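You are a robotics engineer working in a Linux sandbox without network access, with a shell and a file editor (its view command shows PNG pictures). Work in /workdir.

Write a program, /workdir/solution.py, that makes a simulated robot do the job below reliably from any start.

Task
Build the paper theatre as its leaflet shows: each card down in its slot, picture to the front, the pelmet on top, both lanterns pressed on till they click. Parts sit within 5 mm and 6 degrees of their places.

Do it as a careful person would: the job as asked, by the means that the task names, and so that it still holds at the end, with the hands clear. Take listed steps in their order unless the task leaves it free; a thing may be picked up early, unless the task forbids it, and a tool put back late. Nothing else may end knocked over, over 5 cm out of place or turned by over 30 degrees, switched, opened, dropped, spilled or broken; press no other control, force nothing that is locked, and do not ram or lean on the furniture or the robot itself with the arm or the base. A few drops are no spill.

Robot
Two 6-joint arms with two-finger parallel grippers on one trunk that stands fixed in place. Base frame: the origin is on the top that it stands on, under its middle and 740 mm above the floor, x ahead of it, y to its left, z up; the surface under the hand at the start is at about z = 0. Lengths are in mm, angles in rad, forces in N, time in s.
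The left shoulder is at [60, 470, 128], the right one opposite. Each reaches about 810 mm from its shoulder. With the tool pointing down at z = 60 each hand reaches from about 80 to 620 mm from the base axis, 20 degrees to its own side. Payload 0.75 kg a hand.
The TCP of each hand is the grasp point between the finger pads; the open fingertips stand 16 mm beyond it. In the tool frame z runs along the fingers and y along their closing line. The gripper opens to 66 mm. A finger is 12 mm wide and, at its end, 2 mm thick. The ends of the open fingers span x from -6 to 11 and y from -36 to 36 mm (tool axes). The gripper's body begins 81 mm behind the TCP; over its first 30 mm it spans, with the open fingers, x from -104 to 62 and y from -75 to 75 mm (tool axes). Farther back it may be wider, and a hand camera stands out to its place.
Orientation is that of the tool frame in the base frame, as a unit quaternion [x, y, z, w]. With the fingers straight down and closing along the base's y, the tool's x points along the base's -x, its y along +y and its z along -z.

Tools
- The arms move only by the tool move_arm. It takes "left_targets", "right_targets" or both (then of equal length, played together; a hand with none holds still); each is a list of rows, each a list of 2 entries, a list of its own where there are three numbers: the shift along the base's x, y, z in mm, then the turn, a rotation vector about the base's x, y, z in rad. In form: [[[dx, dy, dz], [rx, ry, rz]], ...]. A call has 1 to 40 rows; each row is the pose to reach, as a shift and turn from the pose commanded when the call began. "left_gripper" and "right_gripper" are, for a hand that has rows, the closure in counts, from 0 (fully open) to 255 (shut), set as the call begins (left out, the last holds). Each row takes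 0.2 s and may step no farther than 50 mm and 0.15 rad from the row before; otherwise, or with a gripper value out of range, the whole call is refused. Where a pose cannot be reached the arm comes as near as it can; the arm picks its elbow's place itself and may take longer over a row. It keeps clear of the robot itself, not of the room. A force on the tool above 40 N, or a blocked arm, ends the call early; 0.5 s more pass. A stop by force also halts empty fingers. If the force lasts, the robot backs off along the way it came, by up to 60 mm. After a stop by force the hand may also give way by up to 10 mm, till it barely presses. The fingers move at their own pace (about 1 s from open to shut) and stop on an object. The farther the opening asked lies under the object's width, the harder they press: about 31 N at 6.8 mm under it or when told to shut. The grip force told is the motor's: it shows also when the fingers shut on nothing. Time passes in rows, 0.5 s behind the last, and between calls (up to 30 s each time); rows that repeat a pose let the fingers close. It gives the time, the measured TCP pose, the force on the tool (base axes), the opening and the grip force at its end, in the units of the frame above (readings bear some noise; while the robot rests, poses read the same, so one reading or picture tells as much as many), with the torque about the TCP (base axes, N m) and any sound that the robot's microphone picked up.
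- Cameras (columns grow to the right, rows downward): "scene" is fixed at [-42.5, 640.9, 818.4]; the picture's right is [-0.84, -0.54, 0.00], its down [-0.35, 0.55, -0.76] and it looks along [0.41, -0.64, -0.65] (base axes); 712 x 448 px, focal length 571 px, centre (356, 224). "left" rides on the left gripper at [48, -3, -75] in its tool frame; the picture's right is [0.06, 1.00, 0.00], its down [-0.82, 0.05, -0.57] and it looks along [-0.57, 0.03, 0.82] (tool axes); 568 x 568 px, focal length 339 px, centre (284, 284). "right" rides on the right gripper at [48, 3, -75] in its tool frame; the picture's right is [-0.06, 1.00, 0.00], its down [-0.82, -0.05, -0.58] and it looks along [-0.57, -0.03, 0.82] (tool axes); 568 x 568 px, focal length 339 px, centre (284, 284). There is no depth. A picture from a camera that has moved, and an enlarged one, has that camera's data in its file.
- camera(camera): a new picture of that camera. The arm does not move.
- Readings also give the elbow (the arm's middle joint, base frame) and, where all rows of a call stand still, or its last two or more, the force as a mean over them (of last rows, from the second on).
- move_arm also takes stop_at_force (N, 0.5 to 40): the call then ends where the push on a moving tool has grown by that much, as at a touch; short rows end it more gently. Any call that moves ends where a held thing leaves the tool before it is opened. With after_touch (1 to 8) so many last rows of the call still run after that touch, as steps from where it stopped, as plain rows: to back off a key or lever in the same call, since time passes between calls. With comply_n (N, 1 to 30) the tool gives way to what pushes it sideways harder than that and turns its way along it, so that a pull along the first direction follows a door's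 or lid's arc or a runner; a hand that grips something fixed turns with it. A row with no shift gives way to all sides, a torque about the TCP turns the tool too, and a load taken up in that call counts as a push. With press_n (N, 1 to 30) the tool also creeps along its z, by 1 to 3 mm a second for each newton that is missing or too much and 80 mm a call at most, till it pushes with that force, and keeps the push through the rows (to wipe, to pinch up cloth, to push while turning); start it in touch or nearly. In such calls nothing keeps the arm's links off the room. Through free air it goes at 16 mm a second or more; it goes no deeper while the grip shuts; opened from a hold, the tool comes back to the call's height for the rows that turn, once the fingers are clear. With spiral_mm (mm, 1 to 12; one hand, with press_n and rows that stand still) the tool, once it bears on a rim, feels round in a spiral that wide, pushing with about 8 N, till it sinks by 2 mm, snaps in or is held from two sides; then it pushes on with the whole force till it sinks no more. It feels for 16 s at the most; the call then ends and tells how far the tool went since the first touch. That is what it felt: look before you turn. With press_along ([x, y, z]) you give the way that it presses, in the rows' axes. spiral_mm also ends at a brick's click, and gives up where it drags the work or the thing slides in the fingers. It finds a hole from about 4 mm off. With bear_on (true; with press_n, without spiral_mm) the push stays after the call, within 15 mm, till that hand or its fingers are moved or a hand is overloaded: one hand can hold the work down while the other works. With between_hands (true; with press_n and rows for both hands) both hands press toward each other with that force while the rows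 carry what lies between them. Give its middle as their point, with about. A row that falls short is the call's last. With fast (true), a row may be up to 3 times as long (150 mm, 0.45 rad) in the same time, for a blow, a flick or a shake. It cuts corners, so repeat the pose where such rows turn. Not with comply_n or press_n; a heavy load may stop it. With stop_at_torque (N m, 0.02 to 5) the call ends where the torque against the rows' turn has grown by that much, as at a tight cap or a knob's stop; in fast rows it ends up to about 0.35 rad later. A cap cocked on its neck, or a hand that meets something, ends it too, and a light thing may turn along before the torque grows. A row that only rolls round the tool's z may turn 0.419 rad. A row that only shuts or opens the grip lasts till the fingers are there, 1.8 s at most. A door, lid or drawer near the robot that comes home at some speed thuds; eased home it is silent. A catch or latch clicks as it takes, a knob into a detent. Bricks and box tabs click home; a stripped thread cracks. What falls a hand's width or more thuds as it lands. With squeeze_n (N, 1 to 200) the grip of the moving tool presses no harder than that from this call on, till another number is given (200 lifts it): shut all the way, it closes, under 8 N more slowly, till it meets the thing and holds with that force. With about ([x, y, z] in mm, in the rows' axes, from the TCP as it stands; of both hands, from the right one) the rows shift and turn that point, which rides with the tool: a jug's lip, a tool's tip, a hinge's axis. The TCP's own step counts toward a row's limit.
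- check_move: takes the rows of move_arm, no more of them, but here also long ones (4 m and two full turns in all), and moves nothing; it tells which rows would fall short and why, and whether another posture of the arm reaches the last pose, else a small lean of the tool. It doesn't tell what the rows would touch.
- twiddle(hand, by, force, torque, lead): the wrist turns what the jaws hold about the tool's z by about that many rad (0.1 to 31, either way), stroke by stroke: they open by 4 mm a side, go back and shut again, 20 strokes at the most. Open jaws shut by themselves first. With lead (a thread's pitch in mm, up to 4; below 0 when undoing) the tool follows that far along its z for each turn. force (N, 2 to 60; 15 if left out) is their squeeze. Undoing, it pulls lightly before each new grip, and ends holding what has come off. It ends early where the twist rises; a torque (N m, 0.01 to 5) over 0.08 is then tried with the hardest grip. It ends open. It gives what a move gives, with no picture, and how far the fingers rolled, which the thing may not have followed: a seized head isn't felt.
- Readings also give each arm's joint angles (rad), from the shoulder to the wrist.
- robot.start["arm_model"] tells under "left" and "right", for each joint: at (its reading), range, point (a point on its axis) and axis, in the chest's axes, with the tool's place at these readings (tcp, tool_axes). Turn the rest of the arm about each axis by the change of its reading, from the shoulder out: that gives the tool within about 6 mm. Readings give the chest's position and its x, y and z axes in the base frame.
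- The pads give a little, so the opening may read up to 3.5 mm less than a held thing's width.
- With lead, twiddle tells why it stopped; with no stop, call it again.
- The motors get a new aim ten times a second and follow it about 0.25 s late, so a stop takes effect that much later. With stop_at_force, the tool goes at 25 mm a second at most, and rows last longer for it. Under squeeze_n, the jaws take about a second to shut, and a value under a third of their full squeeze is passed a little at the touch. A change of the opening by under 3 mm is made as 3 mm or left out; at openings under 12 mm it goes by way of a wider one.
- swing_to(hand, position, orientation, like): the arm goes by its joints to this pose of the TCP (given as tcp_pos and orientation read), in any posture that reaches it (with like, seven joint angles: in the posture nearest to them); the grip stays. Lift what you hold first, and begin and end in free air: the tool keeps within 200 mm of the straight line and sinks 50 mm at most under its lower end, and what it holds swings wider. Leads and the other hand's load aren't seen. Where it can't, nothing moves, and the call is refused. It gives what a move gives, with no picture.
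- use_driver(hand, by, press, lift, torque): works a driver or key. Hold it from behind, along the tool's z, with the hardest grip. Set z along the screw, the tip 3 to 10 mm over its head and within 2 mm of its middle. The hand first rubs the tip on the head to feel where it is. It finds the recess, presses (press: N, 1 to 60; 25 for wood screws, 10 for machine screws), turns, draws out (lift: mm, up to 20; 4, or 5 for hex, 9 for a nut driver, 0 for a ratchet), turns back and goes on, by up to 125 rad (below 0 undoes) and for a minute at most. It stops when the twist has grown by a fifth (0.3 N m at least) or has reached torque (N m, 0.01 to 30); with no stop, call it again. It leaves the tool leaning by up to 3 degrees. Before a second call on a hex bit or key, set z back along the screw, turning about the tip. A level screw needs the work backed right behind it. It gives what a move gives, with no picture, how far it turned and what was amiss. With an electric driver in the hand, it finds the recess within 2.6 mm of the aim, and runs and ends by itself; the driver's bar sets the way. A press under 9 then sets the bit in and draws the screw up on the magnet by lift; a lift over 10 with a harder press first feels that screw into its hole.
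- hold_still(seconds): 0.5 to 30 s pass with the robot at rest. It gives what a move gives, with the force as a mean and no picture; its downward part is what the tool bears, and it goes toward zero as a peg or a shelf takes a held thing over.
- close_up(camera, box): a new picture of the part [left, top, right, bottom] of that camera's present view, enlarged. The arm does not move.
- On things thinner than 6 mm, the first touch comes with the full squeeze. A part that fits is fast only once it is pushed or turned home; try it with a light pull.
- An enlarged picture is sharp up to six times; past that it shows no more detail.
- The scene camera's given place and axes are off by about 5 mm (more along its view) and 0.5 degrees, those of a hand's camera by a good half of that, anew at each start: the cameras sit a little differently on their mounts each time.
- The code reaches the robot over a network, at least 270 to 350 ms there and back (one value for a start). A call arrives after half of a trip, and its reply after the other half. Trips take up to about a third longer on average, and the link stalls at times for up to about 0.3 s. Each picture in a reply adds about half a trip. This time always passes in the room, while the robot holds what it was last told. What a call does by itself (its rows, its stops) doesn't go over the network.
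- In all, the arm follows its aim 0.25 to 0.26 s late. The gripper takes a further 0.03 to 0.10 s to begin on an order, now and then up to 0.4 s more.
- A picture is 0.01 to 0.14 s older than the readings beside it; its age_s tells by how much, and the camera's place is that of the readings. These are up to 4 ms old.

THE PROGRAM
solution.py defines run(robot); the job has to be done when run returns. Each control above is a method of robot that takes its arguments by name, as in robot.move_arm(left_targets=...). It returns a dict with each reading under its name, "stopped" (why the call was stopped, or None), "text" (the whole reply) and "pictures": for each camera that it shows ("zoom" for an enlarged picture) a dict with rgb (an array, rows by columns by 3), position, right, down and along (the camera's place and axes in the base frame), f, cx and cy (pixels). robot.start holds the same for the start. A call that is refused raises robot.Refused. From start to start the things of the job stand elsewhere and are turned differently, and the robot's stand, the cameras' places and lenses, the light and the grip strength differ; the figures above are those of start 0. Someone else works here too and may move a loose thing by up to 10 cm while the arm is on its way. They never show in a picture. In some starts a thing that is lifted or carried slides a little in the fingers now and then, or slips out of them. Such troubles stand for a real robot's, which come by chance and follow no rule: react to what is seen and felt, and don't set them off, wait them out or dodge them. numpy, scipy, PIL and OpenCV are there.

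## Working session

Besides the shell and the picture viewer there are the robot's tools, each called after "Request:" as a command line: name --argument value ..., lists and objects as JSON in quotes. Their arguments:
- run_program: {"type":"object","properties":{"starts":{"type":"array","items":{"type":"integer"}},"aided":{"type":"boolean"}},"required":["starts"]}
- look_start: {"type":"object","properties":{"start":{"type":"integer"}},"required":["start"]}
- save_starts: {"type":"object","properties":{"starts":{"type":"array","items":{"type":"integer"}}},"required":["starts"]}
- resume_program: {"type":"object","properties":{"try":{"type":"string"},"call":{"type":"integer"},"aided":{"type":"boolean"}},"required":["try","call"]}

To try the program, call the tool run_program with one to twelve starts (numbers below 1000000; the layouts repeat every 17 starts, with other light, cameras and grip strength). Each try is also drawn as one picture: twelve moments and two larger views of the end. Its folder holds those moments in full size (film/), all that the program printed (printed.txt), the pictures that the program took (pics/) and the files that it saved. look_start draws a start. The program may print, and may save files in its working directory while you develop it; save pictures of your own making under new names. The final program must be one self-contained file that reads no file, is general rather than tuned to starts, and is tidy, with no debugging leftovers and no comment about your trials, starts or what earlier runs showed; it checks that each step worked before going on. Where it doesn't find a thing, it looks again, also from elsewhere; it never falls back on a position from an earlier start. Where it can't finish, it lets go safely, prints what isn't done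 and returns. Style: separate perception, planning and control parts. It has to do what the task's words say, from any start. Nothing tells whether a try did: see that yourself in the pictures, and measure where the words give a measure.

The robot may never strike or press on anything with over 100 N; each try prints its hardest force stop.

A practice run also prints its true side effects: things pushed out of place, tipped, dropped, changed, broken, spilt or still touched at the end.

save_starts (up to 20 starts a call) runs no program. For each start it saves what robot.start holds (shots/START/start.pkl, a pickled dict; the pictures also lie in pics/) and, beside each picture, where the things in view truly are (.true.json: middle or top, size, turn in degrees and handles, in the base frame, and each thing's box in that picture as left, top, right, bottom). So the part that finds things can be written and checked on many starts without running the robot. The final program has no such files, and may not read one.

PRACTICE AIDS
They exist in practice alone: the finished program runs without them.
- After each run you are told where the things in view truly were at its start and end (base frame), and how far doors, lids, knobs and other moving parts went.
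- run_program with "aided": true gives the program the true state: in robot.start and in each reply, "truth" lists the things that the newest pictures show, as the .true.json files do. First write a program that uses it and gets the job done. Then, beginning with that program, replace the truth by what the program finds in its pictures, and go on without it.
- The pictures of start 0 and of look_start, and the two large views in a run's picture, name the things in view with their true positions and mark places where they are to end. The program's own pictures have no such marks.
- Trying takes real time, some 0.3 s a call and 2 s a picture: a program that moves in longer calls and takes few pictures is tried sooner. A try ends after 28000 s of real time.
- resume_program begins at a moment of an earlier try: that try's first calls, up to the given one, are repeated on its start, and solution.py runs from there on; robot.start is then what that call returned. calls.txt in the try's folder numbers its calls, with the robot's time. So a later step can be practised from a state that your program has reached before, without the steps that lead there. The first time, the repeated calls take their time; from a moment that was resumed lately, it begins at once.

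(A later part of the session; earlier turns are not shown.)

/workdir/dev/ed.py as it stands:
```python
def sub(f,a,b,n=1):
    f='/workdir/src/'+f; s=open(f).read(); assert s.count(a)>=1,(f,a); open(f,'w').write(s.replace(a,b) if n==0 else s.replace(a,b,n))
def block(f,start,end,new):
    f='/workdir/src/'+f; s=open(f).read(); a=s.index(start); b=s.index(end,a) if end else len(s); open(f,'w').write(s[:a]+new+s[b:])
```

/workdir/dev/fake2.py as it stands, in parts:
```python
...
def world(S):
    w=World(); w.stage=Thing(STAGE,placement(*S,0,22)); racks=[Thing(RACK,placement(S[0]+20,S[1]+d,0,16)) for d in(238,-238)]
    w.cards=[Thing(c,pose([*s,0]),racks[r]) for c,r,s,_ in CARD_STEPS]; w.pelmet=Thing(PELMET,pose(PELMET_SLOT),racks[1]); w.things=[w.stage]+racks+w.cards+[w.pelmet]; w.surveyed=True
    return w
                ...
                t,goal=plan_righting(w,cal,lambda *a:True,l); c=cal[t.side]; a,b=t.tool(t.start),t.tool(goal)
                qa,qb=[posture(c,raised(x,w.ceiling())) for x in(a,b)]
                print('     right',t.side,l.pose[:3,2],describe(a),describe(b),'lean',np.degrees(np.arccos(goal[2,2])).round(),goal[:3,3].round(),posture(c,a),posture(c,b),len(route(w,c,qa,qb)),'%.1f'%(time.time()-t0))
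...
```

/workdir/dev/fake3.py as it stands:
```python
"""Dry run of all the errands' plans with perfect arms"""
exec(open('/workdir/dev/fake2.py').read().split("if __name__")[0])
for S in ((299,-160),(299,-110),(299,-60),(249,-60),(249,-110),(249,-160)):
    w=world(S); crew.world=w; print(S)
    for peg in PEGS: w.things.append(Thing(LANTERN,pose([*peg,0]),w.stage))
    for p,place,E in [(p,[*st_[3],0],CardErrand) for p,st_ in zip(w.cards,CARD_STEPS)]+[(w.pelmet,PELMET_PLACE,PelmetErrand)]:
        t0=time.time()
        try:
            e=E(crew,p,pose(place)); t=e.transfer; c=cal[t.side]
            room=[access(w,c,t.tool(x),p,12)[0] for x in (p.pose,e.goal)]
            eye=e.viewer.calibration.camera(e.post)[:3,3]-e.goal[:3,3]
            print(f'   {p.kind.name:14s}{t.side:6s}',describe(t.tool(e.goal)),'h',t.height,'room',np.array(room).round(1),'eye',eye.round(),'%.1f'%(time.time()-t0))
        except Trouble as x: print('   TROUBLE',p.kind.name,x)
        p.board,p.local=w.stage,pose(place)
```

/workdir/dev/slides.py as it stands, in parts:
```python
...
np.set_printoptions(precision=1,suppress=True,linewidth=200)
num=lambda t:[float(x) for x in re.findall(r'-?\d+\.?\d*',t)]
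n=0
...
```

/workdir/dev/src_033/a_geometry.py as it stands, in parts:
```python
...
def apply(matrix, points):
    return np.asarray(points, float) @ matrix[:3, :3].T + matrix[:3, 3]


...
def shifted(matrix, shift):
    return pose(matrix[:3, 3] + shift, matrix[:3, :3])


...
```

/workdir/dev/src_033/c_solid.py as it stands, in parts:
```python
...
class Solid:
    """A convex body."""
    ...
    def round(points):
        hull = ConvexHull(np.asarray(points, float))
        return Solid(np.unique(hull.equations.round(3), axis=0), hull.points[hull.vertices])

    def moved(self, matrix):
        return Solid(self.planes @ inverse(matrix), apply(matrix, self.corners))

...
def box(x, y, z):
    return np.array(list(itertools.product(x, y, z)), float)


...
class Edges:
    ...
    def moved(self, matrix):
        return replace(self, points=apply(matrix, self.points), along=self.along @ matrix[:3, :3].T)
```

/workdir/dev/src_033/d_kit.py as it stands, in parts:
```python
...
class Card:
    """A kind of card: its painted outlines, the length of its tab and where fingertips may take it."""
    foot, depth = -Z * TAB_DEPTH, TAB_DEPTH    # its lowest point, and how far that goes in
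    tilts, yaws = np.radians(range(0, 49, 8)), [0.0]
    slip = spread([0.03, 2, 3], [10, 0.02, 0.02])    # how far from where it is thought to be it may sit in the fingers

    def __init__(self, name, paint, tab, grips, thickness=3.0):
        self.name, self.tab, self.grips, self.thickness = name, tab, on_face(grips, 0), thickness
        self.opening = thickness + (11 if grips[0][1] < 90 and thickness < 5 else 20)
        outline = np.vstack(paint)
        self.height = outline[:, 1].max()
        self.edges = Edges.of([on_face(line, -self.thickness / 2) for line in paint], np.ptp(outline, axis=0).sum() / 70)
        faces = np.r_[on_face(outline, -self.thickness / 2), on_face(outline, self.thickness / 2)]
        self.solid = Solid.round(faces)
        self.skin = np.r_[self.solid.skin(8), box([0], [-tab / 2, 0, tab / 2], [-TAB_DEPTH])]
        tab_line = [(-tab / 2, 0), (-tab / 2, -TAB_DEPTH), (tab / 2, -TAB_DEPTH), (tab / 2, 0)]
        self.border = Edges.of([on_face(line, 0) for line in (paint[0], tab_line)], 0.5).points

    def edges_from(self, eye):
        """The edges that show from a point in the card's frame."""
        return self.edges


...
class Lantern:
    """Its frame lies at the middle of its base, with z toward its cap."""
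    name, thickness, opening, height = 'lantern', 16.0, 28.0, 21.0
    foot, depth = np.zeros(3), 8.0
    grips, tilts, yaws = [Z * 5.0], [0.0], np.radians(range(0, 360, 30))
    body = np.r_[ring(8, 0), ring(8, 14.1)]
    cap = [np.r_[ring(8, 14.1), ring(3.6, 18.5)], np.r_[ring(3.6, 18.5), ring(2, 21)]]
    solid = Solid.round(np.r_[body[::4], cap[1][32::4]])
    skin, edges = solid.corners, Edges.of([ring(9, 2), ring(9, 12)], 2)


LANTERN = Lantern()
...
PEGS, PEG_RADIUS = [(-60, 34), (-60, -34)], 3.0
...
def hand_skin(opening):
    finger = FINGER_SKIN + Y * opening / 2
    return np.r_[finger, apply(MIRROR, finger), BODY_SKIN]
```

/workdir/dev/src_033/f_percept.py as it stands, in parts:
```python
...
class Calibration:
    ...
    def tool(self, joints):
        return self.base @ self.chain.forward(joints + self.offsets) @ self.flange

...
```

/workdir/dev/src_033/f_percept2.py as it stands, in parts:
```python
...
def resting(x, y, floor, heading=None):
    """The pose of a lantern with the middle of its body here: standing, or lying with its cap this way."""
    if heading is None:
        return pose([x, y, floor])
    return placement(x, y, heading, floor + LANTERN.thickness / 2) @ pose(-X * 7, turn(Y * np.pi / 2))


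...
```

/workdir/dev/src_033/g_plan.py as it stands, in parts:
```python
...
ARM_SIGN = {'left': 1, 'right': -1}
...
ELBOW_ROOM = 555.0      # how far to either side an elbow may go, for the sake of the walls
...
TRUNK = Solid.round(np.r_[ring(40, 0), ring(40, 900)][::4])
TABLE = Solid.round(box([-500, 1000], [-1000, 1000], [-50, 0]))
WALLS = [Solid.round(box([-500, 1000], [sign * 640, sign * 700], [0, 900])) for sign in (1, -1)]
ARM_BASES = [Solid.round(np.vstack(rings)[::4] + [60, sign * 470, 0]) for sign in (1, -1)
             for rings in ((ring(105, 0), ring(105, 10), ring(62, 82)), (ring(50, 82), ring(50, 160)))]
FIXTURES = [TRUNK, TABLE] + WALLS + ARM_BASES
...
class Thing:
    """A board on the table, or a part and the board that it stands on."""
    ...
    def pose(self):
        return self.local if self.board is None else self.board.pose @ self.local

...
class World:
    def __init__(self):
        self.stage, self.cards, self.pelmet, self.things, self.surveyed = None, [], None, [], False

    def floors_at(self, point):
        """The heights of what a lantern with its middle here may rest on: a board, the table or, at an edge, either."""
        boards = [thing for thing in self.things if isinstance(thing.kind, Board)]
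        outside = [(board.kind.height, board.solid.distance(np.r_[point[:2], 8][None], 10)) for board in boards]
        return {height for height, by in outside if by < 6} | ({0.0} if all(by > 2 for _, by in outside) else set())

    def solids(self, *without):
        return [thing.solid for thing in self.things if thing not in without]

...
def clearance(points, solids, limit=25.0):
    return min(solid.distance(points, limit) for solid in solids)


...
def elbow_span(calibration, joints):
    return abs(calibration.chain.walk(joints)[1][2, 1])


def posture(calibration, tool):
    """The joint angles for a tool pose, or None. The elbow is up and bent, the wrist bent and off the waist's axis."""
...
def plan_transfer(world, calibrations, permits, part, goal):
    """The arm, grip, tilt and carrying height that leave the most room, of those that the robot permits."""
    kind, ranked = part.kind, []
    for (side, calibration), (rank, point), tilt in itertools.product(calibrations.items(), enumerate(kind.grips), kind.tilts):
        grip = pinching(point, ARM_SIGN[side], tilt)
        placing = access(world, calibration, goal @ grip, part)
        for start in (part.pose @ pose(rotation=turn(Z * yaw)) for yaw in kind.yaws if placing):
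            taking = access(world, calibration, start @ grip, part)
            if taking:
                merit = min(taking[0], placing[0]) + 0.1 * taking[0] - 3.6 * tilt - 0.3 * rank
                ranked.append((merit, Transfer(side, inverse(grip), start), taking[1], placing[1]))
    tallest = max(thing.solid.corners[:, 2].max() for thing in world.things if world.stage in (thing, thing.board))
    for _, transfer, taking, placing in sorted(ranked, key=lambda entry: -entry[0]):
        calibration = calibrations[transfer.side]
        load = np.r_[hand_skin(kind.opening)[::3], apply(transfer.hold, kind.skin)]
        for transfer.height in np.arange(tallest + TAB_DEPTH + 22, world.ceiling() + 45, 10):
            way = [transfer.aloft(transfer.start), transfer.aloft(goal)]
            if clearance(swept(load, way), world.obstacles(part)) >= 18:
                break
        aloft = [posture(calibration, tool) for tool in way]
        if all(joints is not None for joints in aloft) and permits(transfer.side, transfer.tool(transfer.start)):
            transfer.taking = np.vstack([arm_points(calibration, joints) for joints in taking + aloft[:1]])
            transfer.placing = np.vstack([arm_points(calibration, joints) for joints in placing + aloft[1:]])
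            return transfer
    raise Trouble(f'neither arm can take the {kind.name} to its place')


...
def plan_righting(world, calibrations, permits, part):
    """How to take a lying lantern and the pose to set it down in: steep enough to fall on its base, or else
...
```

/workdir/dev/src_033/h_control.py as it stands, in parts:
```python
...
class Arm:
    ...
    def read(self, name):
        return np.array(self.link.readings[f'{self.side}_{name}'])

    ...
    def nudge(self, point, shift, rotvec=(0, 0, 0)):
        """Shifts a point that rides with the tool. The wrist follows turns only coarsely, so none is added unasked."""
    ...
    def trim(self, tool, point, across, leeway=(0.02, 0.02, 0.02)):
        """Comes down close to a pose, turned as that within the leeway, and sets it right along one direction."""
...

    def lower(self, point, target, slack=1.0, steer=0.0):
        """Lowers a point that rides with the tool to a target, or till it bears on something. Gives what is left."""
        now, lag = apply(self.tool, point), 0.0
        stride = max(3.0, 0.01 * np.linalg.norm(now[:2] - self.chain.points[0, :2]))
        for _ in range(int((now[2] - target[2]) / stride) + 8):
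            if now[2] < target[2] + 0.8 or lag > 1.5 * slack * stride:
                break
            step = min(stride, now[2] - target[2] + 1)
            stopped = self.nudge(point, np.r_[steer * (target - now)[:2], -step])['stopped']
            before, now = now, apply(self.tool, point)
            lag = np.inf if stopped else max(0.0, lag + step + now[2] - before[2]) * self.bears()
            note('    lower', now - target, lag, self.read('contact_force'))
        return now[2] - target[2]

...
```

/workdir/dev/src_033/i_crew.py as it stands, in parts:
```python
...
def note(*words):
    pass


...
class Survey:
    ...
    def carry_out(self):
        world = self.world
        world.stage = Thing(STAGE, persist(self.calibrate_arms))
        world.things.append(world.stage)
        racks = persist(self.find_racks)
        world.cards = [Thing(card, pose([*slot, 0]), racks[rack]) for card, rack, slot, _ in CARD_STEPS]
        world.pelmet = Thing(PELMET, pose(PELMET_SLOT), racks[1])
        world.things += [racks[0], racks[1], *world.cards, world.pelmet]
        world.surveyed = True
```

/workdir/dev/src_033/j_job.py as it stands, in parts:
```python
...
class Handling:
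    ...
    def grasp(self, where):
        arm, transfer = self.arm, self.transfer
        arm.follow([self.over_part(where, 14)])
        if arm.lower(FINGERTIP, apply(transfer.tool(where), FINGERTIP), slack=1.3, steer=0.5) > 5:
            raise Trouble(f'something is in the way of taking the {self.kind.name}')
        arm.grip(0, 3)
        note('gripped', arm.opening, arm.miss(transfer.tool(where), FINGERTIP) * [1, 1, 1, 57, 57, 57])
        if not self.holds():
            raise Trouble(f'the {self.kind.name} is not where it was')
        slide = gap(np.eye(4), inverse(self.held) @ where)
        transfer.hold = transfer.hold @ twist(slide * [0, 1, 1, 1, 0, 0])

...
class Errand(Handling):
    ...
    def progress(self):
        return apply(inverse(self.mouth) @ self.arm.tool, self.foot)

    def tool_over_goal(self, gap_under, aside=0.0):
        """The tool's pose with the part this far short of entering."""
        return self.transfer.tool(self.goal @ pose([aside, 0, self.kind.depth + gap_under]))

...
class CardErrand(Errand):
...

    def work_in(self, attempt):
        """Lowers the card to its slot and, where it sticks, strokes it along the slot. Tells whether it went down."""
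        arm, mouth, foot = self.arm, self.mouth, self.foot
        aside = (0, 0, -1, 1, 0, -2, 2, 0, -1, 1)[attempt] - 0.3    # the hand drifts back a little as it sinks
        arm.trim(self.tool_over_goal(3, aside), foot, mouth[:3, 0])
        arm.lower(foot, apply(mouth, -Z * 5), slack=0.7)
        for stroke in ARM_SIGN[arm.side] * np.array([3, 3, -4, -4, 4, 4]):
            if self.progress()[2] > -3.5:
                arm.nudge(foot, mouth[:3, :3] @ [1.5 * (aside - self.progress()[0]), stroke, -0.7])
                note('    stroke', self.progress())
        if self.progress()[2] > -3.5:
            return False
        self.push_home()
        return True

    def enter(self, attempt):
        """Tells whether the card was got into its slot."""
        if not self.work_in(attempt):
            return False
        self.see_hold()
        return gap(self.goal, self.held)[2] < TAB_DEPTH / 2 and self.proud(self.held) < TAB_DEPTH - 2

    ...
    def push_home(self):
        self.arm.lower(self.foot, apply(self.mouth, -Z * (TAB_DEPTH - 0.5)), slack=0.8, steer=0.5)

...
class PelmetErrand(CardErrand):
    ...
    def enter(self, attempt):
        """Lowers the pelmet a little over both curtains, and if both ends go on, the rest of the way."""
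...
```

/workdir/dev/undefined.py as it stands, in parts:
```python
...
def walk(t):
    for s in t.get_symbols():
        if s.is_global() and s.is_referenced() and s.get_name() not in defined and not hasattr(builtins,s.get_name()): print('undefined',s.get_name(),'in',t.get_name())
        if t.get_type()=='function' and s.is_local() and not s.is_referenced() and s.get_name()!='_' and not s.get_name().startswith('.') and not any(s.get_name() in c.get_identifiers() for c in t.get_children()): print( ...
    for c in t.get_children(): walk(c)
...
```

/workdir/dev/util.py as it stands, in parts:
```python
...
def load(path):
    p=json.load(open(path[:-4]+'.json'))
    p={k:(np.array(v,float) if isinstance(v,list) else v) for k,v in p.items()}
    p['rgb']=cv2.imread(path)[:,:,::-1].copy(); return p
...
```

View /workdir/view/a.png

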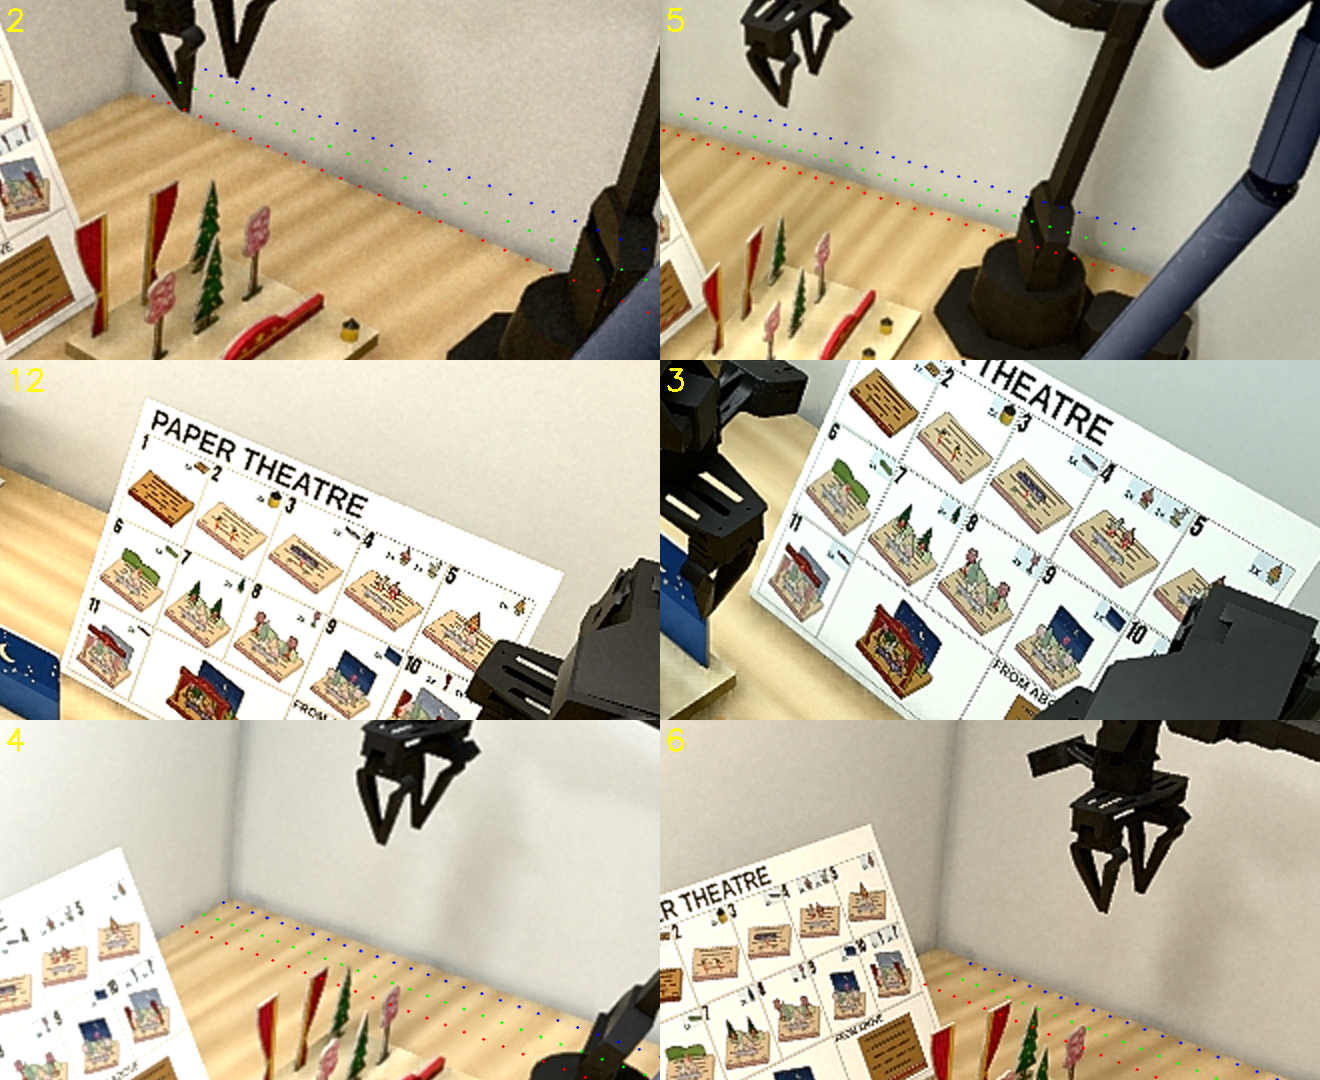

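```bash
cd /workdir && grep -n "posture(\|ELBOW_ROOM\|WALLS\|FIXTURES\|elbow_span" src/*.py | cut -c1-150; grep -n "" runs/033_start42/notes.txt | sed -n '/plan night sky/,/plan left/p' | cut -c1-130 | grep -v "lower\|trim" | head -60
```

```text
src/g_plan.py:9:ELBOW_ROOM = 555.0      # how far to either side an elbow may go, for the sake of the walls
src/g_plan.py:15:WALLS = [Solid.round(box([-500, 1000], [sign * 640, sign * 700], [0, 900])) for sign in (1, -1)]
src/g_plan.py:18:FIXTURES = [TRUNK, TABLE] + WALLS + ARM_BASES
src/g_plan.py:62:        return FIXTURES + self.solids(*without)
src/g_plan.py:95:def elbow_span(calibration, joints):
src/g_plan.py:99:def posture(calibration, tool):
src/g_plan.py:110:    return joints if within and elbow_span(calibration, joints) < ELBOW_ROOM else None
src/g_plan.py:155:    span = max(ELBOW_ROOM, elbow_span(calibration, start)) + 8
src/g_plan.py:168:                and max(elbow_span(calibration, joints) for joints in path) < span):
src/g_plan.py:182:def free_posture(world, calibration, tool):
src/g_plan.py:188:    joints = posture(calibration, tool)
src/g_plan.py:191:    if posture(calibration, raised(tool, world.ceiling())) is None:
src/g_plan.py:212:        joints = free_posture(world, calibration, tool)
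src/g_plan.py:223:        postures = (free_posture(world, calibration, tool) for tool in tools)
src/g_plan.py:260:        postures.append(posture(calibration, at))
src/g_plan.py:287:        aloft = [posture(calibration, tool) for tool in way]
src/i_crew.py:57:        postures = [posture(arm.calibration, at) for at in (raised(nearer, self.world.ceiling()), nearer)]
src/i_crew.py:62:        self.travel(arm, posture(arm.calibration, parked), make_way=False, rest=0)
src/i_crew.py:109:            self.crew.travel(arm, posture(arm.calibration, tool))
src/j_job.py:29:        self.crew.travel(self.arm, posture(self.arm.calibration, tool), opening, make_way=opening is not None, rest=1)
371:[478] plan night sky left tilt 24.00 155.80
378:[488] gripped 2.10 [-1.01 -0.09  0.17 -0.47 -1.05  0.47]
379:[491]   plane [ 0.63 -0.2   0.17] 0.53 344
380:[492]   stage [ 0.31 -0.36  0.56 -0.02  0.15 -0.23] 0.92 219
381:[494]   stage [-0.24  0.27  0.77 -0.07 -0.06  0.2 ] 0.79 127
382:[495]   held [-0.    1.64 -1.39  0.31  0.    0.  ] 0.99
391:[504]     stroke [-1.88 -9.71 -0.21]
392:[505]     stroke [-1.85 -0.9  -9.39]
397:[510]   held [-0.04 -5.05  2.9  -3.08  0.01  0.01] 0.99
398:[510]   home [ 1.19 -5.55  4.79 -4.24 -1.1   0.42]
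399:[513]   plane [0.06 0.12 0.03] 0.59 357
400:[514]   stage [-0.22 -0.22  0.44 -0.04  0.09  0.08] 0.93 217
401:[516]   stage [-0.26  0.65  0.47 -0.04 -0.04 -0.03] 0.78 144
402:[517]   held [-0.   -1.49  0.59  0.25 -0.    0.  ] 0.91
414:[529]   held [ 0.02 -4.95  2.06 -2.98 -0.01 -0.01] 0.97
415:[529]   home [-0.37 -9.91  5.49 -5.1  -1.14  0.35]
416:[530] FAULT an arm cannot reach that far 
426:[543]     stroke [-1.09 -3.39 -1.61]
427:[544]     stroke [-2.11 -3.34 -1.61]
428:[545]     stroke [-2.11 -3.15 -1.61]
429:[546]     stroke [ 1.49 -3.16 -1.83]
430:[547]     stroke [ 1.8  -3.43 -1.77]
431:[548]     stroke [-1.33 -4.16 -1.42]
438:[556]     stroke [-2.06 -1.79 -1.71]
439:[557]     stroke [-2.   -1.53 -1.61]
440:[558]     stroke [-1.49 -1.53 -1.71]
441:[559]     stroke [ -2.28   0.59 -14.04]
442:[563]   stage [-0.55  0.24  0.69 -0.06 -0.05  0.13] 1.00 100
443:[565] again night sky 0.96
444:[565] plan night sky left tilt 24.00 155.80
456:[580] gripped 1.80 [ 0.36 -0.42  1.3   0.96  1.12  0.22]
457:[583]   plane [ 0.63 -0.23  0.14] 0.51 339
458:[584]   stage [ 0.67 -0.22  0.51 -0.06  0.12 -0.26] 0.91 217
459:[586]   stage [ 0.01  0.99  0.75 -0.06 -0.02  0.32] 0.79 119
460:[587]   held [-0.02  1.76 -1.72  0.11  0.01  0.02] 0.95
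466:[593]     stroke [-0.79 -7.97  0.35]
467:[594]     stroke [-2.25 -6.42  0.11]
468:[595]     stroke [-1.23 -5.71 -0.3 ]
469:[596]     stroke [ 1.92 -7.35  0.13]
470:[597]     stroke [ 1.77 -7.61  0.19]
471:[598]     stroke [-2.59 -7.51  0.19]
472:[601]   plane [0.1  0.06 0.  ] 0.55 344
473:[602]   stage [-0.24  0.28  0.75 -0.02  0.12  0.13] 0.92 215
474:[604]   stage [ 0.02  0.14  0.81 -0.04 -0.04  0.08] 0.83 115
475:[605]   held [-0.    4.3  -1.62  2.19 -0.    0.  ] 0.99
481:[611]   held [-0.01 -0.43  0.48  0.29  0.01  0.02] 1.00
482:[611]   home [ 0.87  0.89  0.29  0.18 -0.27  0.21]
483:[614]   stage [ 0.07  0.07  0.61 -0.04  0.17 -0.02] 0.93 182
484:[615] placed night sky [ 0.27 -0.08  0.45  0.27  2.06  0.04] 0.98
485:[615]   home [ 0.27 -0.08  0.45  0.27  2.06  0.04]
486:[615] plan left curtain right tilt 16.00 174.00
```

```bash
cd /workdir && sed -n '382,415p;460,481p' runs/033_start42/notes.txt | cut -c1-110; cat dev/tab.py
```

```text
[495]   held [-0.    1.64 -1.39  0.31  0.    0.  ] 0.99
[496]     trim [ 2.49 -1.75 -4.07 -0.04  0.09  0.18]
[497]     trim [-1.05 -1.29 -1.94 -0.04  0.21 -0.02]
[498]     trim [-1.24 -1.09 -2.14 -0.04  0.21 -0.02]
[499]     trim [-1.68  0.37 -2.1   0.03  0.32  0.12]
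[500]     trim [-0.08  1.49 -2.18  0.02  0.32  0.12]
[501]     lower [ 1.93 -5.03  9.07] 0.00 [ 4.3 -5.2  6.8]
[502]     lower [ 2.9  -5.82  4.4 ] 1.57 [ 4.7 -6.3  9.5]
[503]     lower [ 3.77 -8.69  4.62] 7.19 [ 12.1 -15.   16.1]
[504]     stroke [-1.88 -9.71 -0.21]
[505]     stroke [-1.85 -0.9  -9.39]
[506]     lower [-0.84  0.33  0.92] 1.92 [  8.8 -12.2  12.2]
[507]     lower [-0.02 -0.17  1.07] 3.99 [  9.4 -12.3  13.8]
[508]     lower [ 0.22 -0.2   1.08] 6.08 [  7.1 -10.5  12.3]
[509]     lower [ 1.49 -0.8   1.29] 8.37 [  9.2 -11.2  14.8]
[510]   held [-0.04 -5.05  2.9  -3.08  0.01  0.01] 0.99
[510]   home [ 1.19 -5.55  4.79 -4.24 -1.1   0.42]
[513]   plane [0.06 0.12 0.03] 0.59 357
[514]   stage [-0.22 -0.22  0.44 -0.04  0.09  0.08] 0.93 217
[516]   stage [-0.26  0.65  0.47 -0.04 -0.04 -0.03] 0.78 144
[517]   held [-0.   -1.49  0.59  0.25 -0.    0.  ] 0.91
[518]     trim [ 0.74 -3.22 -3.78 -0.04  0.16 -0.04]
[519]     trim [-0.63 -1.   -1.59 -0.04  0.16 -0.04]
[520]     trim [-1.25 -0.47 -1.88  0.11  0.33 -0.08]
[521]     trim [-0.95 -0.19 -1.68  0.1   0.33 -0.08]
[522]     trim [ 0.55  0.77 -1.52  0.02  0.25 -0.06]
[523]     lower [ 1.36 -3.81  8.81] 0.00 [ 4.7 -5.6  6.5]
[524]     lower [ 1.35 -3.99  3.52] 0.00 [ 4.6 -6.5  7.2]
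[525]     lower [ 1.   -5.06  0.74] 1.74 [ 6.7 -8.  10.4]
[526]     lower [ 1.59 -4.37  1.68] 0.71 [ 12.2 -16.1  15.5]
[527]     lower [ 0.97 -5.49  2.12] 3.82 [ 11.6 -17.9  15.8]
[528]     lower [-0.12 -5.49  2.75] 7.58 [ 12.7 -20.9  15.5]
[529]   held [ 0.02 -4.95  2.06 -2.98 -0.01 -0.01] 0.97
[529]   home [-0.37 -9.91  5.49 -5.1  -1.14  0.35]
[587]   held [-0.02  1.76 -1.72  0.11  0.01  0.02] 0.95
[588]     trim [ 1.83 -1.37 -5.79 -0.03  0.21  0.28]
[589]     trim [-0.21  0.58 -2.67  0.06  0.33  0.4 ]
[590]     lower [ 4.66 -4.18  9.95] 0.00 [ 0.2 -1.6  4.4]
[591]     lower [ 5.15 -5.19  4.75] 1.02 [  6.9 -11.1  10.9]
[592]     lower [ 6.71 -7.17  4.94] 6.96 [  7.3 -10.5  14.3]
[593]     stroke [-0.79 -7.97  0.35]
[594]     stroke [-2.25 -6.42  0.11]
[595]     stroke [-1.23 -5.71 -0.3 ]
[596]     stroke [ 1.92 -7.35  0.13]
[597]     stroke [ 1.77 -7.61  0.19]
[598]     stroke [-2.59 -7.51  0.19]
[601]   plane [0.1  0.06 0.  ] 0.55 344
[602]   stage [-0.24  0.28  0.75 -0.02  0.12  0.13] 0.92 215
[604]   stage [ 0.02  0.14  0.81 -0.04 -0.04  0.08] 0.83 115
[605]   held [-0.    4.3  -1.62  2.19 -0.    0.  ] 0.99
[606]     trim [ 0.15 -1.75 -3.08 -0.26  0.32  0.1 ]
[607]     lower [0.42 1.32 6.98] 0.00 [ 3.4 -6.6  6.4]
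[608]     lower [-0.17  1.31  2.18] 0.00 [ 1.4 -2.   6.5]
[609]     lower [ 0.61  0.96 -0.35] 0.00 [ 2.  -5.2  6.6]
[610]     lower [ 0.95  1.29 -0.7 ] 0.00 [ 3.6 -4.2  7.3]
[611]   held [-0.01 -0.43  0.48  0.29  0.01  0.02] 1.00
"""python3 dev/tab.py 029: per errand: calls used, attempts, strokes, regrips, faults"""
import sys,glob,re
for d in sorted(glob.glob(f'runs/{sys.argv[1]}_start*'),key=lambda s:int(s.split('start')[1])):
    rows=[];cur=None
    for l in open(d+'/notes.txt'):
        m=re.match(r'\[(\d+)\]\s+(.*)',l)
        if not m: continue
        n,t=int(m[1]),m[2]
        if t.startswith('plan '):
            w=t.split(); i=w.index('tilt'); cur=dict(name=' '.join(w[1:i-1])[:7].replace(' ',''),side=w[i-1][0],tilt=float(w[i+1]),n0=n,n=n,stage=0,stroke=0,grip=0,peck=0,sweep=0,f=[]); rows.append(cur)
        elif cur:
            cur['n']=n
            for k,p in (('stroke','stroke'),('grip','gripped'),('peck','PECK'),('sweep','swept'),('stage','plane')):
                if t.startswith(p): cur[k]+=1
            if t.startswith('AT'): cur['stage']+=1
            if t.startswith(('FAULT','AGAIN','GIVE')): cur['f'].append(t[:50].strip())
        elif t.startswith(('FAULT','AGAIN','GIVE','not seen')): print('   survey',t[:60].strip())
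    print(d.split('_')[1],' '.join(f"{r['name']}/{r['side']}{r['tilt']:.0f}:{r['n']-r['n0']}"+''.join(f'{c}{r[k]}' for c,k,lim in (('A','stage',1),('S','stroke',0),('G','grip',1),('P','peck',1),('W','sweep',0)) if r[k]>lim)+(str(r['f']) if r['f'] else '') for r in rows))
```

```bash
cd /workdir && cat > dev/att.py <<'EOF'
"""python3 dev/att.py 030 033: each card insertion attempt: drift at the mouth, strokes, result"""
import sys,glob,re,numpy as np,collections
R=[]
num=lambda t:[float(x) for x in re.findall(r'-?\d+\.?\d*',t)]
for run in sys.argv[1:]:
  for d in glob.glob(f'runs/{run}_start*'):
    cur=None;name=None
    for l in open(d+'/notes.txt'):
        m=re.match(r'\[(\d+)\]\s+(.*)',l)
        if not m: continue
        t=m[2]
        if t.startswith('plan '):
            w=t.split(); i=w.index('tilt'); name=' '.join(w[1:i-1])+'/'+w[i-1][0]; cur=None
        elif t.startswith('plane') and 'pelmet' not in name: cur=dict(name=name,trim=None,low=[],st=0,ok=False,d=d,n=m[1]); R.append(cur)
        elif cur is None: continue
        elif t.startswith('trim'): cur['trim']=num(t)
        elif t.startswith('lower') and cur['trim'] and not cur['st']: cur['low'].append(num(t))
        elif t.startswith('stroke'): cur['st']+=1
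        elif t.startswith('placed'): cur['ok']=True; cur=None
R=[r for r in R if r['low']]
for r in R:
    at=next((x for x in r['low'] if x[2]<5.6),r['low'][-1]); r['x'],r['y']=at[0],at[1]*(1 if r['name'][-1]=='l' else -1)
by=collections.defaultdict(list)
for r in R: by[r['name']].append(r)
for k,v in sorted(by.items()):
    print(f"{k:16} n {len(v):3} ok {np.mean([r['ok'] for r in v]):.2f} clean {np.mean([r['ok'] and not r['st'] for r in v]):.2f} x {np.mean([r['x'] for r in v]):5.2f}±{np.std([r['x'] for r in v]):.2f} y(own side) {np.mean([r['y'] for r in v]):5.2f}±{np.std([r['y'] for r in v]):.2f}")
for key,edges in (('y',[-20,-4,-3,-2,-1,0,1,2,20]),('x',[-9,-1.5,-1,-.5,0,.5,1,1.5,9])):
  for a,b in zip(edges,edges[1:]):
    v=[r for r in R if a<=r[key]<b]
    if v: print(key,a,b,len(v),'ok %.2f clean %.2f'%(np.mean([r['ok'] for r in v]),np.mean([r['ok'] and not r['st'] for r in v])))
EOF
python3 dev/att.py 030 033
```

```text
blossom tree/r   n  38 ok 1.00 clean 0.89 x -0.02±0.58 y(own side)  0.02±0.75
cake/l           n  17 ok 1.00 clean 0.47 x  0.15±0.59 y(own side) -0.68±1.34
cake/r           n   2 ok 1.00 clean 0.50 x -0.01±0.61 y(own side)  0.26±0.93
fir tree/r       n  38 ok 1.00 clean 0.87 x  0.01±0.70 y(own side)  0.19±0.81
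flower bed/l     n  22 ok 0.73 clean 0.55 x  0.15±0.55 y(own side) -0.46±1.25
flower bed/r     n   3 ok 1.00 clean 0.67 x  0.34±0.21 y(own side)  0.57±0.39
goose/l          n   9 ok 0.89 clean 0.78 x  0.11±0.41 y(own side)  0.11±1.40
goose/r          n  13 ok 0.85 clean 0.69 x  0.52±0.98 y(own side) -0.28±1.55
hills/l          n  24 ok 0.75 clean 0.75 x  0.08±0.67 y(own side) -0.07±1.40
hills/r          n   1 ok 1.00 clean 1.00 x -0.33±0.00 y(own side) -0.24±0.00
left curtain/r   n  23 ok 0.83 clean 0.70 x -0.16±0.72 y(own side) -0.55±1.65
night sky/l      n  22 ok 0.77 clean 0.55 x  1.31±1.89 y(own side) -1.95±2.32
night sky/r      n   2 ok 1.00 clean 0.00 x  3.30±2.24 y(own side) -1.38±0.81
owl/l            n  22 ok 0.77 clean 0.27 x  0.41±0.55 y(own side) -1.62±1.70
owl/r            n   2 ok 1.00 clean 0.50 x -0.14±0.70 y(own side)  0.23±0.54
right curtain/r  n  30 ok 0.63 clean 0.57 x  0.25±1.08 y(own side) -0.49±1.45
y -20 -4 10 ok 0.30 clean 0.00
y -4 -3 12 ok 0.08 clean 0.00
y -3 -2 22 ok 0.68 clean 0.00
y -2 -1 26 ok 0.81 clean 0.42
y -1 0 68 ok 0.91 clean 0.68
y 0 1 98 ok 0.97 clean 0.91
y 1 2 32 ok 0.97 clean 0.97
x -9 -1.5 4 ok 0.50 clean 0.25
x -1.5 -1 5 ok 0.80 clean 0.60
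x -1 -0.5 33 ok 0.88 clean 0.73
x -0.5 0 64 ok 0.97 clean 0.86
x 0 0.5 86 ok 0.90 clean 0.79
x 0.5 1 44 ok 0.84 clean 0.48
x 1 1.5 16 ok 0.69 clean 0.31
x 1.5 9 16 ok 0.38 clean 0.00
```

```bash
cd /workdir && python3 - <<'EOF'
import pickle,glob,numpy as np
P=[]
for f in glob.glob('shots/*/start.pkl'):
    s=pickle.load(open(f,'rb')); P.append(np.r_[s['right_tcp_pos'],s['left_tcp_pos'],s['right_elbow'][1]])
for f in glob.glob('runs/03[03]*/log.pkl'):
    s=pickle.load(open(f,'rb'))[0]; P.append(np.r_[s['right_tcp_pos'],s['left_tcp_pos'],s['right_elbow'][1]])
print(np.min(P,0),np.max(P,0),len(P))
EOF
cat > /tmp/e.py <<'EOF'
exec(open('/workdir/dev/ed.py').read())
import re
sub('g_plan.py','''ELBOW_ROOM = 555.0      # how far to either side an elbow may go, for the sake of the walls
''','''ELBOW_ROOM = 65.0       # between an elbow's axis and a wall
NEAREST_WALL = 620.0    # to either side of the trunk
RACK_TO_WALL = 315.0    # from the middle of the right rack
''')
sub('g_plan.py','''WALLS = [Solid.round(box([-500, 1000], [sign * 640, sign * 700], [0, 900])) for sign in (1, -1)]
''','''WALL = Solid.round(box([-500, 1000], [-1, 1], [0, 900]))
''')
sub('g_plan.py','[TRUNK, TABLE] + WALLS + ARM_BASES','[TRUNK, TABLE] + ARM_BASES')
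sub('g_plan.py','''[], None, [], False
''','''[], None, [], False
        self.walls = [-NEAREST_WALL, NEAREST_WALL]
''')
sub('g_plan.py','return FIXTURES + self.solids(*without)','return FIXTURES + [WALL.moved(pose(Y * y)) for y in self.walls] + self.solids(*without)')
block('g_plan.py','def elbow_span','def posture','''def elbow_room(world, calibration, joints):
    return np.abs(calibration.chain.walk(joints)[1][2, 1] - world.walls).min()


''')
sub('g_plan.py','def posture(calibration, tool)','def posture(world, calibration, tool)')
sub('g_plan.py','elbow_span(calibration, joints) < ELBOW_ROOM','elbow_room(world, calibration, joints) > ELBOW_ROOM')
sub('g_plan.py','''    span = max(ELBOW_ROOM, elbow_span(calibration, start)) + 8
''','''    least = min(ELBOW_ROOM, elbow_room(world, calibration, start)) - 8
''')
sub('g_plan.py','max(elbow_span(calibration, joints) for joints in path) < span','min(elbow_room(world, calibration, joints) for joints in path) > least')
sub('g_plan.py',' posture(calibration,',' posture(world, calibration,',0)
sub('g_plan.py','(posture(calibration,','(posture(world, calibration,',0)
sub('g_plan.py','[posture(calibration,','[posture(world, calibration,',0)
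sub('i_crew.py','posture(arm.calibration,','posture(self.world, arm.calibration,',0)
sub('j_job.py','posture(self.arm.calibration,','posture(self.world, self.arm.calibration,',0)
sub('i_crew.py','''        world.surveyed = True''','''        world.walls[0] = min(world.walls[0], racks[1].pose[1, 3] - RACK_TO_WALL)
        world.surveyed = True''')
# lantern tilt as a last resort
sub('d_kit.py','''    tilts, yaws = np.radians(range(0, 49, 8)), [0.0]
''','''    tilts, yaws = np.radians(range(0, 49, 8)), [0.0]    # of the hand that takes it
    toll = 3.6    # the room in mm that a tilt of one rad is worth
''')
sub('d_kit.py','''    grips, tilts, yaws = [Z * 5.0], [0.0], np.radians(range(0, 360, 30))
''','''    grips, toll = [Z * 5.0], 30.0
    tilts, yaws = np.radians([0, 12, 24]), np.radians(range(0, 360, 30))
''')
sub('g_plan.py','- 3.6 * tilt','- kind.toll * tilt')
# steering with a leeway
sub('h_control.py','''    def lower(self, point, target, slack=1.0, steer=0.0):
        """Lowers a point that rides with the tool to a target, or till it bears on something. Gives what is left."""''','''    def lower(self, point, target, slack=1.0, steer=0.5, leeway=0.0):
        """Lowers a point that rides with the tool to a target, or till it bears on something, and steers out this
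        share of any drift beyond the leeway. Gives what is left."""''')
sub('h_control.py','''            step = min(stride, now[2] - target[2] + 1)
            stopped = self.nudge(point, np.r_[steer * (target - now)[:2], -step])['stopped']''','''            step, drift = min(stride, now[2] - target[2] + 1), (now - target)[:2]
            stopped = self.nudge(point, np.r_[steer * (np.clip(drift, -leeway, leeway) - drift), -step])['stopped']''')
sub('j_job.py',', steer=0.5)',')',0)
block('j_job.py','    def work_in','    def enter(self, attempt):\n        """Tells whether the card','''    def work_in(self, attempt):
        """Lowers the card to its slot and, where it sticks, strokes it along the slot. Tells whether it went down.
        A sinking hand drifts away from its shoulder, so it aims a little short."""
        arm, mouth, foot, sign = self.arm, self.mouth, self.foot, ARM_SIGN[self.arm.side]
        aim = np.array([(0, 0, -1, 1, 0, -2, 2, 0, -1, 1)[attempt] - 0.3, 0.7 * sign, 0])
        arm.trim(shifted(self.tool_over_goal(3), mouth[:3, :3] @ aim), foot, mouth[:3, 0])
        arm.lower(foot, apply(mouth, aim - Z * 5), slack=0.7, steer=0.9, leeway=1.0)
        for stroke in sign * np.array([3, 3, -4, -4, 4, 4]):
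            if self.progress()[2] > -3.5:
                arm.nudge(foot, mouth[:3, :3] @ ((aim - self.progress()) * [1.5, 0.4, 0] + [0, stroke, -0.7]))
                note('    stroke', self.progress())
        if self.progress()[2] > -3.5:
            return False
        self.push_home()
        return True

''')
EOF
python3 /tmp/e.py; python3 dev/build.py; grep -n "\.lower(" src/*.py | cut -c1-160; python3 dev/undefined.py | grep -v "unused local"
```

```text
[ 269.2 -471.8  237.9  289.4   -7.6  204.2 -493.1] [ 429.1 -211.1  341.4  396.9  471.1  293.7 -429.1] 39
2305 lines
src/j_job.py:48:        if arm.lower(FINGERTIP, apply(transfer.tool(where), FINGERTIP), slack=1.3) > 5:
src/j_job.py:81:        self.arm.lower(FINGERTIP, apply(tool, FINGERTIP) - Z, slack=0.8, steer=0.4)
src/j_job.py:91:                self.arm.lower(FINGERTIP, apply(self.arm.tool, FINGERTIP) * [1, 1, 0])
src/j_job.py:245:        arm.lower(foot, apply(mouth, aim - Z * 5), slack=0.7, steer=0.9, leeway=1.0)
src/j_job.py:274:        self.arm.lower(self.foot, apply(self.mouth, -Z * (TAB_DEPTH - 0.5)), slack=0.8)
src/j_job.py:337:        arm.lower(foot, apply(self.mouth, [-19, 0, -7]), steer=0.6)
src/j_job.py:376:        arm.lower(foot, apply(mouth, [aside, 0, -4.5]), slack=0.5, steer=0.3)
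src/j_job.py:446:        arm.lower(foot, aim + Z * 2.5)
src/j_job.py:460:        arm.lower(foot, aim - Z * 6, slack=0.5)
src/j_job.py:470:        arm.lower(FINGERTIP, apply(straddling, FINGERTIP), slack=0.5)
undefined _after in run
longest line 142 15 over 120
```

```bash
cd /workdir && python3 - <<'EOF'
exec(open('/workdir/dev/ed.py').read())
sub('j_job.py','arm.lower(foot, aim - Z * 6, slack=0.5)','arm.lower(foot, aim - Z * 6, slack=0.5, steer=0.0)')
EOF
sed -i 's/w.surveyed=True/w.surveyed=True; w.walls[0]=min(-620,S[1]-238-315+8)/; s/posture(c,/posture(w,c,/g' dev/fake2.py; sed -i 's/posture(c,/posture(w,c,/g' dev/fake3.py
cat > dev/fake4.py <<'EOF'
"""where can a lantern be taken from"""
__name__='x'; exec(open('/workdir/dev/fake2.py').read())
permits=lambda side,tool: clearance(apply(tool,hand_skin(66)),ARM_BASES,60)>38
for S in [(249,-60),(249,-110),(249,-160),(299,-60)][int(sys.argv[1])::2]:
    print(S,'columns: y from rack middle -130..130; rows: x'); w=world(S)
    for dx in (-135,-115,-90,-75,-60):
        row=''
        for dy in range(-130,131,20):
            x,y=S[0]+20+dx,S[1]-238+dy; fl=max(w.floors_at(np.array([x,y,0])))
            l=Thing(LANTERN,resting(x,y,fl)); w.things.append(l)
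            try: t=plan_transfer(w,cal,permits,l,w.stage.pose@pose([*PEGS[0],0])); c='%d'%round(np.degrees(np.arccos(-t.tool(t.start)[2,2]))/12)
            except Trouble: c='X'
            n=0
            for h in (0.3,1.87,3.44,5.0):
                l.local=resting(x,y,fl,h)
                try: plan_righting(w,cal,permits,l); n+=1
                except Trouble: pass
            w.things.remove(l); row+=f' {c}/{n}'
        print(S[0]+20+dx,row,flush=True)
EOF
(timeout 560 python3 dev/fake4.py 0 > /tmp/a0 2>&1 &) ; timeout 560 python3 dev/fake4.py 1 > /tmp/a1 2>&1; sleep 5; cat /tmp/a0 /tmp/a1
```

```text
(249, -60) columns: y from rack middle -130..130; rows: x
134  X/0 X/0 X/0 X/0 X/0 2/0 1/4 1/4 0/4 0/4 0/4 0/4 0/4 0/4
154  X/0 X/0 X/0 X/0 X/0 2/2 1/2 0/2 0/2 0/2 0/2 0/2 0/4 0/4
179  X/0 X/0 X/1 X/2 1/4 1/4 0/4 0/4 0/4 0/4 0/4 0/4 0/4 0/4
194  X/0 X/0 0/2 0/2 0/4 0/4 0/4 0/4 0/4 0/4 0/4 0/4 0/4 0/4
209  X/0 0/2 0/2 0/4 0/4 0/4 0/4 0/4 0/4 0/4 0/4 0/4 0/4 0/4
(249, -160) columns: y from rack middle -130..130; rows: x
134  X/0 X/0 X/0 X/0 X/0 X/0 X/0 X/0 X/0 X/0 0/0 0/4 0/4 0/4
154  X/0 X/0 X/0 X/0 X/0 X/0 X/0 X/0 X/0 X/0 0/2 0/2 0/4 0/4
179  X/0 X/0 X/0 X/0 X/0 X/0 X/0 X/2 0/2 0/4 0/4 0/4 0/4 0/4
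194  X/0 X/0 X/0 X/0 X/0 X/0 X/2 0/2 0/2 0/4 0/4 0/4 0/4 0/4
209  0/0 0/0 X/0 X/2 X/2 0/2 0/2 0/2 0/2 0/4 0/4 0/4 0/4 0/4
(249, -110) columns: y from rack middle -130..130; rows: x
134  X/0 X/0 X/0 X/0 X/0 X/0 X/0 X/0 0/4 0/4 0/4 0/4 0/4 0/4
154  X/0 X/0 X/0 X/0 X/0 X/0 X/0 0/0 0/2 0/2 0/2 0/2 0/4 0/4
179  X/0 X/0 X/0 X/0 X/0 X/2 0/2 0/4 0/4 0/4 0/4 0/4 0/4 0/4
194  X/0 X/0 X/0 X/0 0/2 0/2 0/3 0/4 0/4 0/4 0/4 0/4 0/4 0/4
209  X/0 X/2 0/2 0/2 0/2 0/2 0/4 0/4 0/4 0/4 0/4 0/4 0/4 0/4
(299, -60) columns: y from rack middle -130..130; rows: x
184  X/0 X/0 X/2 X/2 1/3 0/4 0/4 0/4 0/4 0/4 0/4 0/4 0/4 0/4
204  X/2 X/2 0/2 0/2 0/2 0/2 0/2 0/2 0/2 0/2 0/2 0/2 0/4 0/4
229  0/4 0/4 0/4 0/4 0/4 0/4 0/4 0/4 0/4 0/4 0/4 0/4 0/4 0/4
244  0/4 0/4 0/4 0/4 0/4 0/4 0/4 0/4 0/4 0/4 0/4 0/4 0/4 0/4
259  0/4 0/4 0/4 0/4 0/4 0/4 0/4 0/4 0/4 0/4 0/4 0/4 0/4 0/4
```

```bash
cd /workdir && sed -i 's/,60)>38/,60)>12/; s/(-135,-115,-90,-75,-60)/(-115,-90,-75)/' dev/fake4.py; (timeout 560 python3 dev/fake4.py 0 > /tmp/a0 2>&1 &) ; timeout 560 python3 dev/fake4.py 1 > /tmp/a1 2>&1; sleep 15; cat /tmp/a0 /tmp/a1; grep -h "sighted" runs/03[03]*/notes.txt runs/029*/notes.txt | awk '{print}' | grep -v "0\.[5-9][0-9]$" | cut -c1-70
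```

```text
(249, -60) columns: y from rack middle -130..130; rows: x
154  X/0 X/0 X/2 2/2 1/2 1/2 1/2 0/2 0/2 0/2 0/2 0/2 0/4 0/4
179  X/2 0/2 1/4 1/4 1/4 1/4 0/4 0/4 0/4 0/4 0/4 0/4 0/4 0/4
194  0/2 0/4 0/4 0/4 0/4 0/4 0/4 0/4 0/4 0/4 0/4 0/4 0/4 0/4
(249, -160) columns: y from rack middle -130..130; rows: x
154  X/0 X/0 X/0 X/0 X/0 X/0 X/0 X/2 0/2 0/2 0/2 0/2 0/4 0/4
179  0/0 0/2 X/2 X/2 X/2 0/2 0/4 0/4 0/4 0/4 0/4 0/4 0/4 0/4
194  0/4 0/4 0/3 0/2 0/2 0/4 0/4 0/4 0/4 0/4 0/4 0/4 0/4 0/4
(249, -110) columns: y from rack middle -130..130; rows: x
154  X/0 X/0 X/0 X/0 X/0 X/2 0/2 0/2 0/2 0/2 0/2 0/2 0/4 0/4
179  X/0 X/2 0/2 0/2 0/4 0/4 0/4 0/4 0/4 0/4 0/4 0/4 0/4 0/4
194  0/2 0/2 0/4 0/4 0/4 0/4 0/4 0/4 0/4 0/4 0/4 0/4 0/4 0/4
(299, -60) columns: y from rack middle -130..130; rows: x
204  0/4 0/3 0/2 0/2 0/2 0/2 0/2 0/2 0/2 0/2 0/2 0/2 0/4 0/4
229  0/4 0/4 0/4 0/4 0/4 0/4 0/4 0/4 0/4 0/4 0/4 0/4 0/4 0/4
244  0/4 0/4 0/4 0/4 0/4 0/4 0/4 0/4 0/4 0/4 0/4 0/4 0/4 0/4
[44]   sighted [ 35.09 -16.02   0.  ] -0.32
[44]   sighted [ 32.93 -16.92   0.  ] -0.36
[139]   sighted [155.9  -81.92   0.  ] 0.15
[105]   sighted [ 19.15 -30.21   0.  ] -0.36
[141]   sighted [ 19.72 -30.7   -1.  ] -0.32
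```

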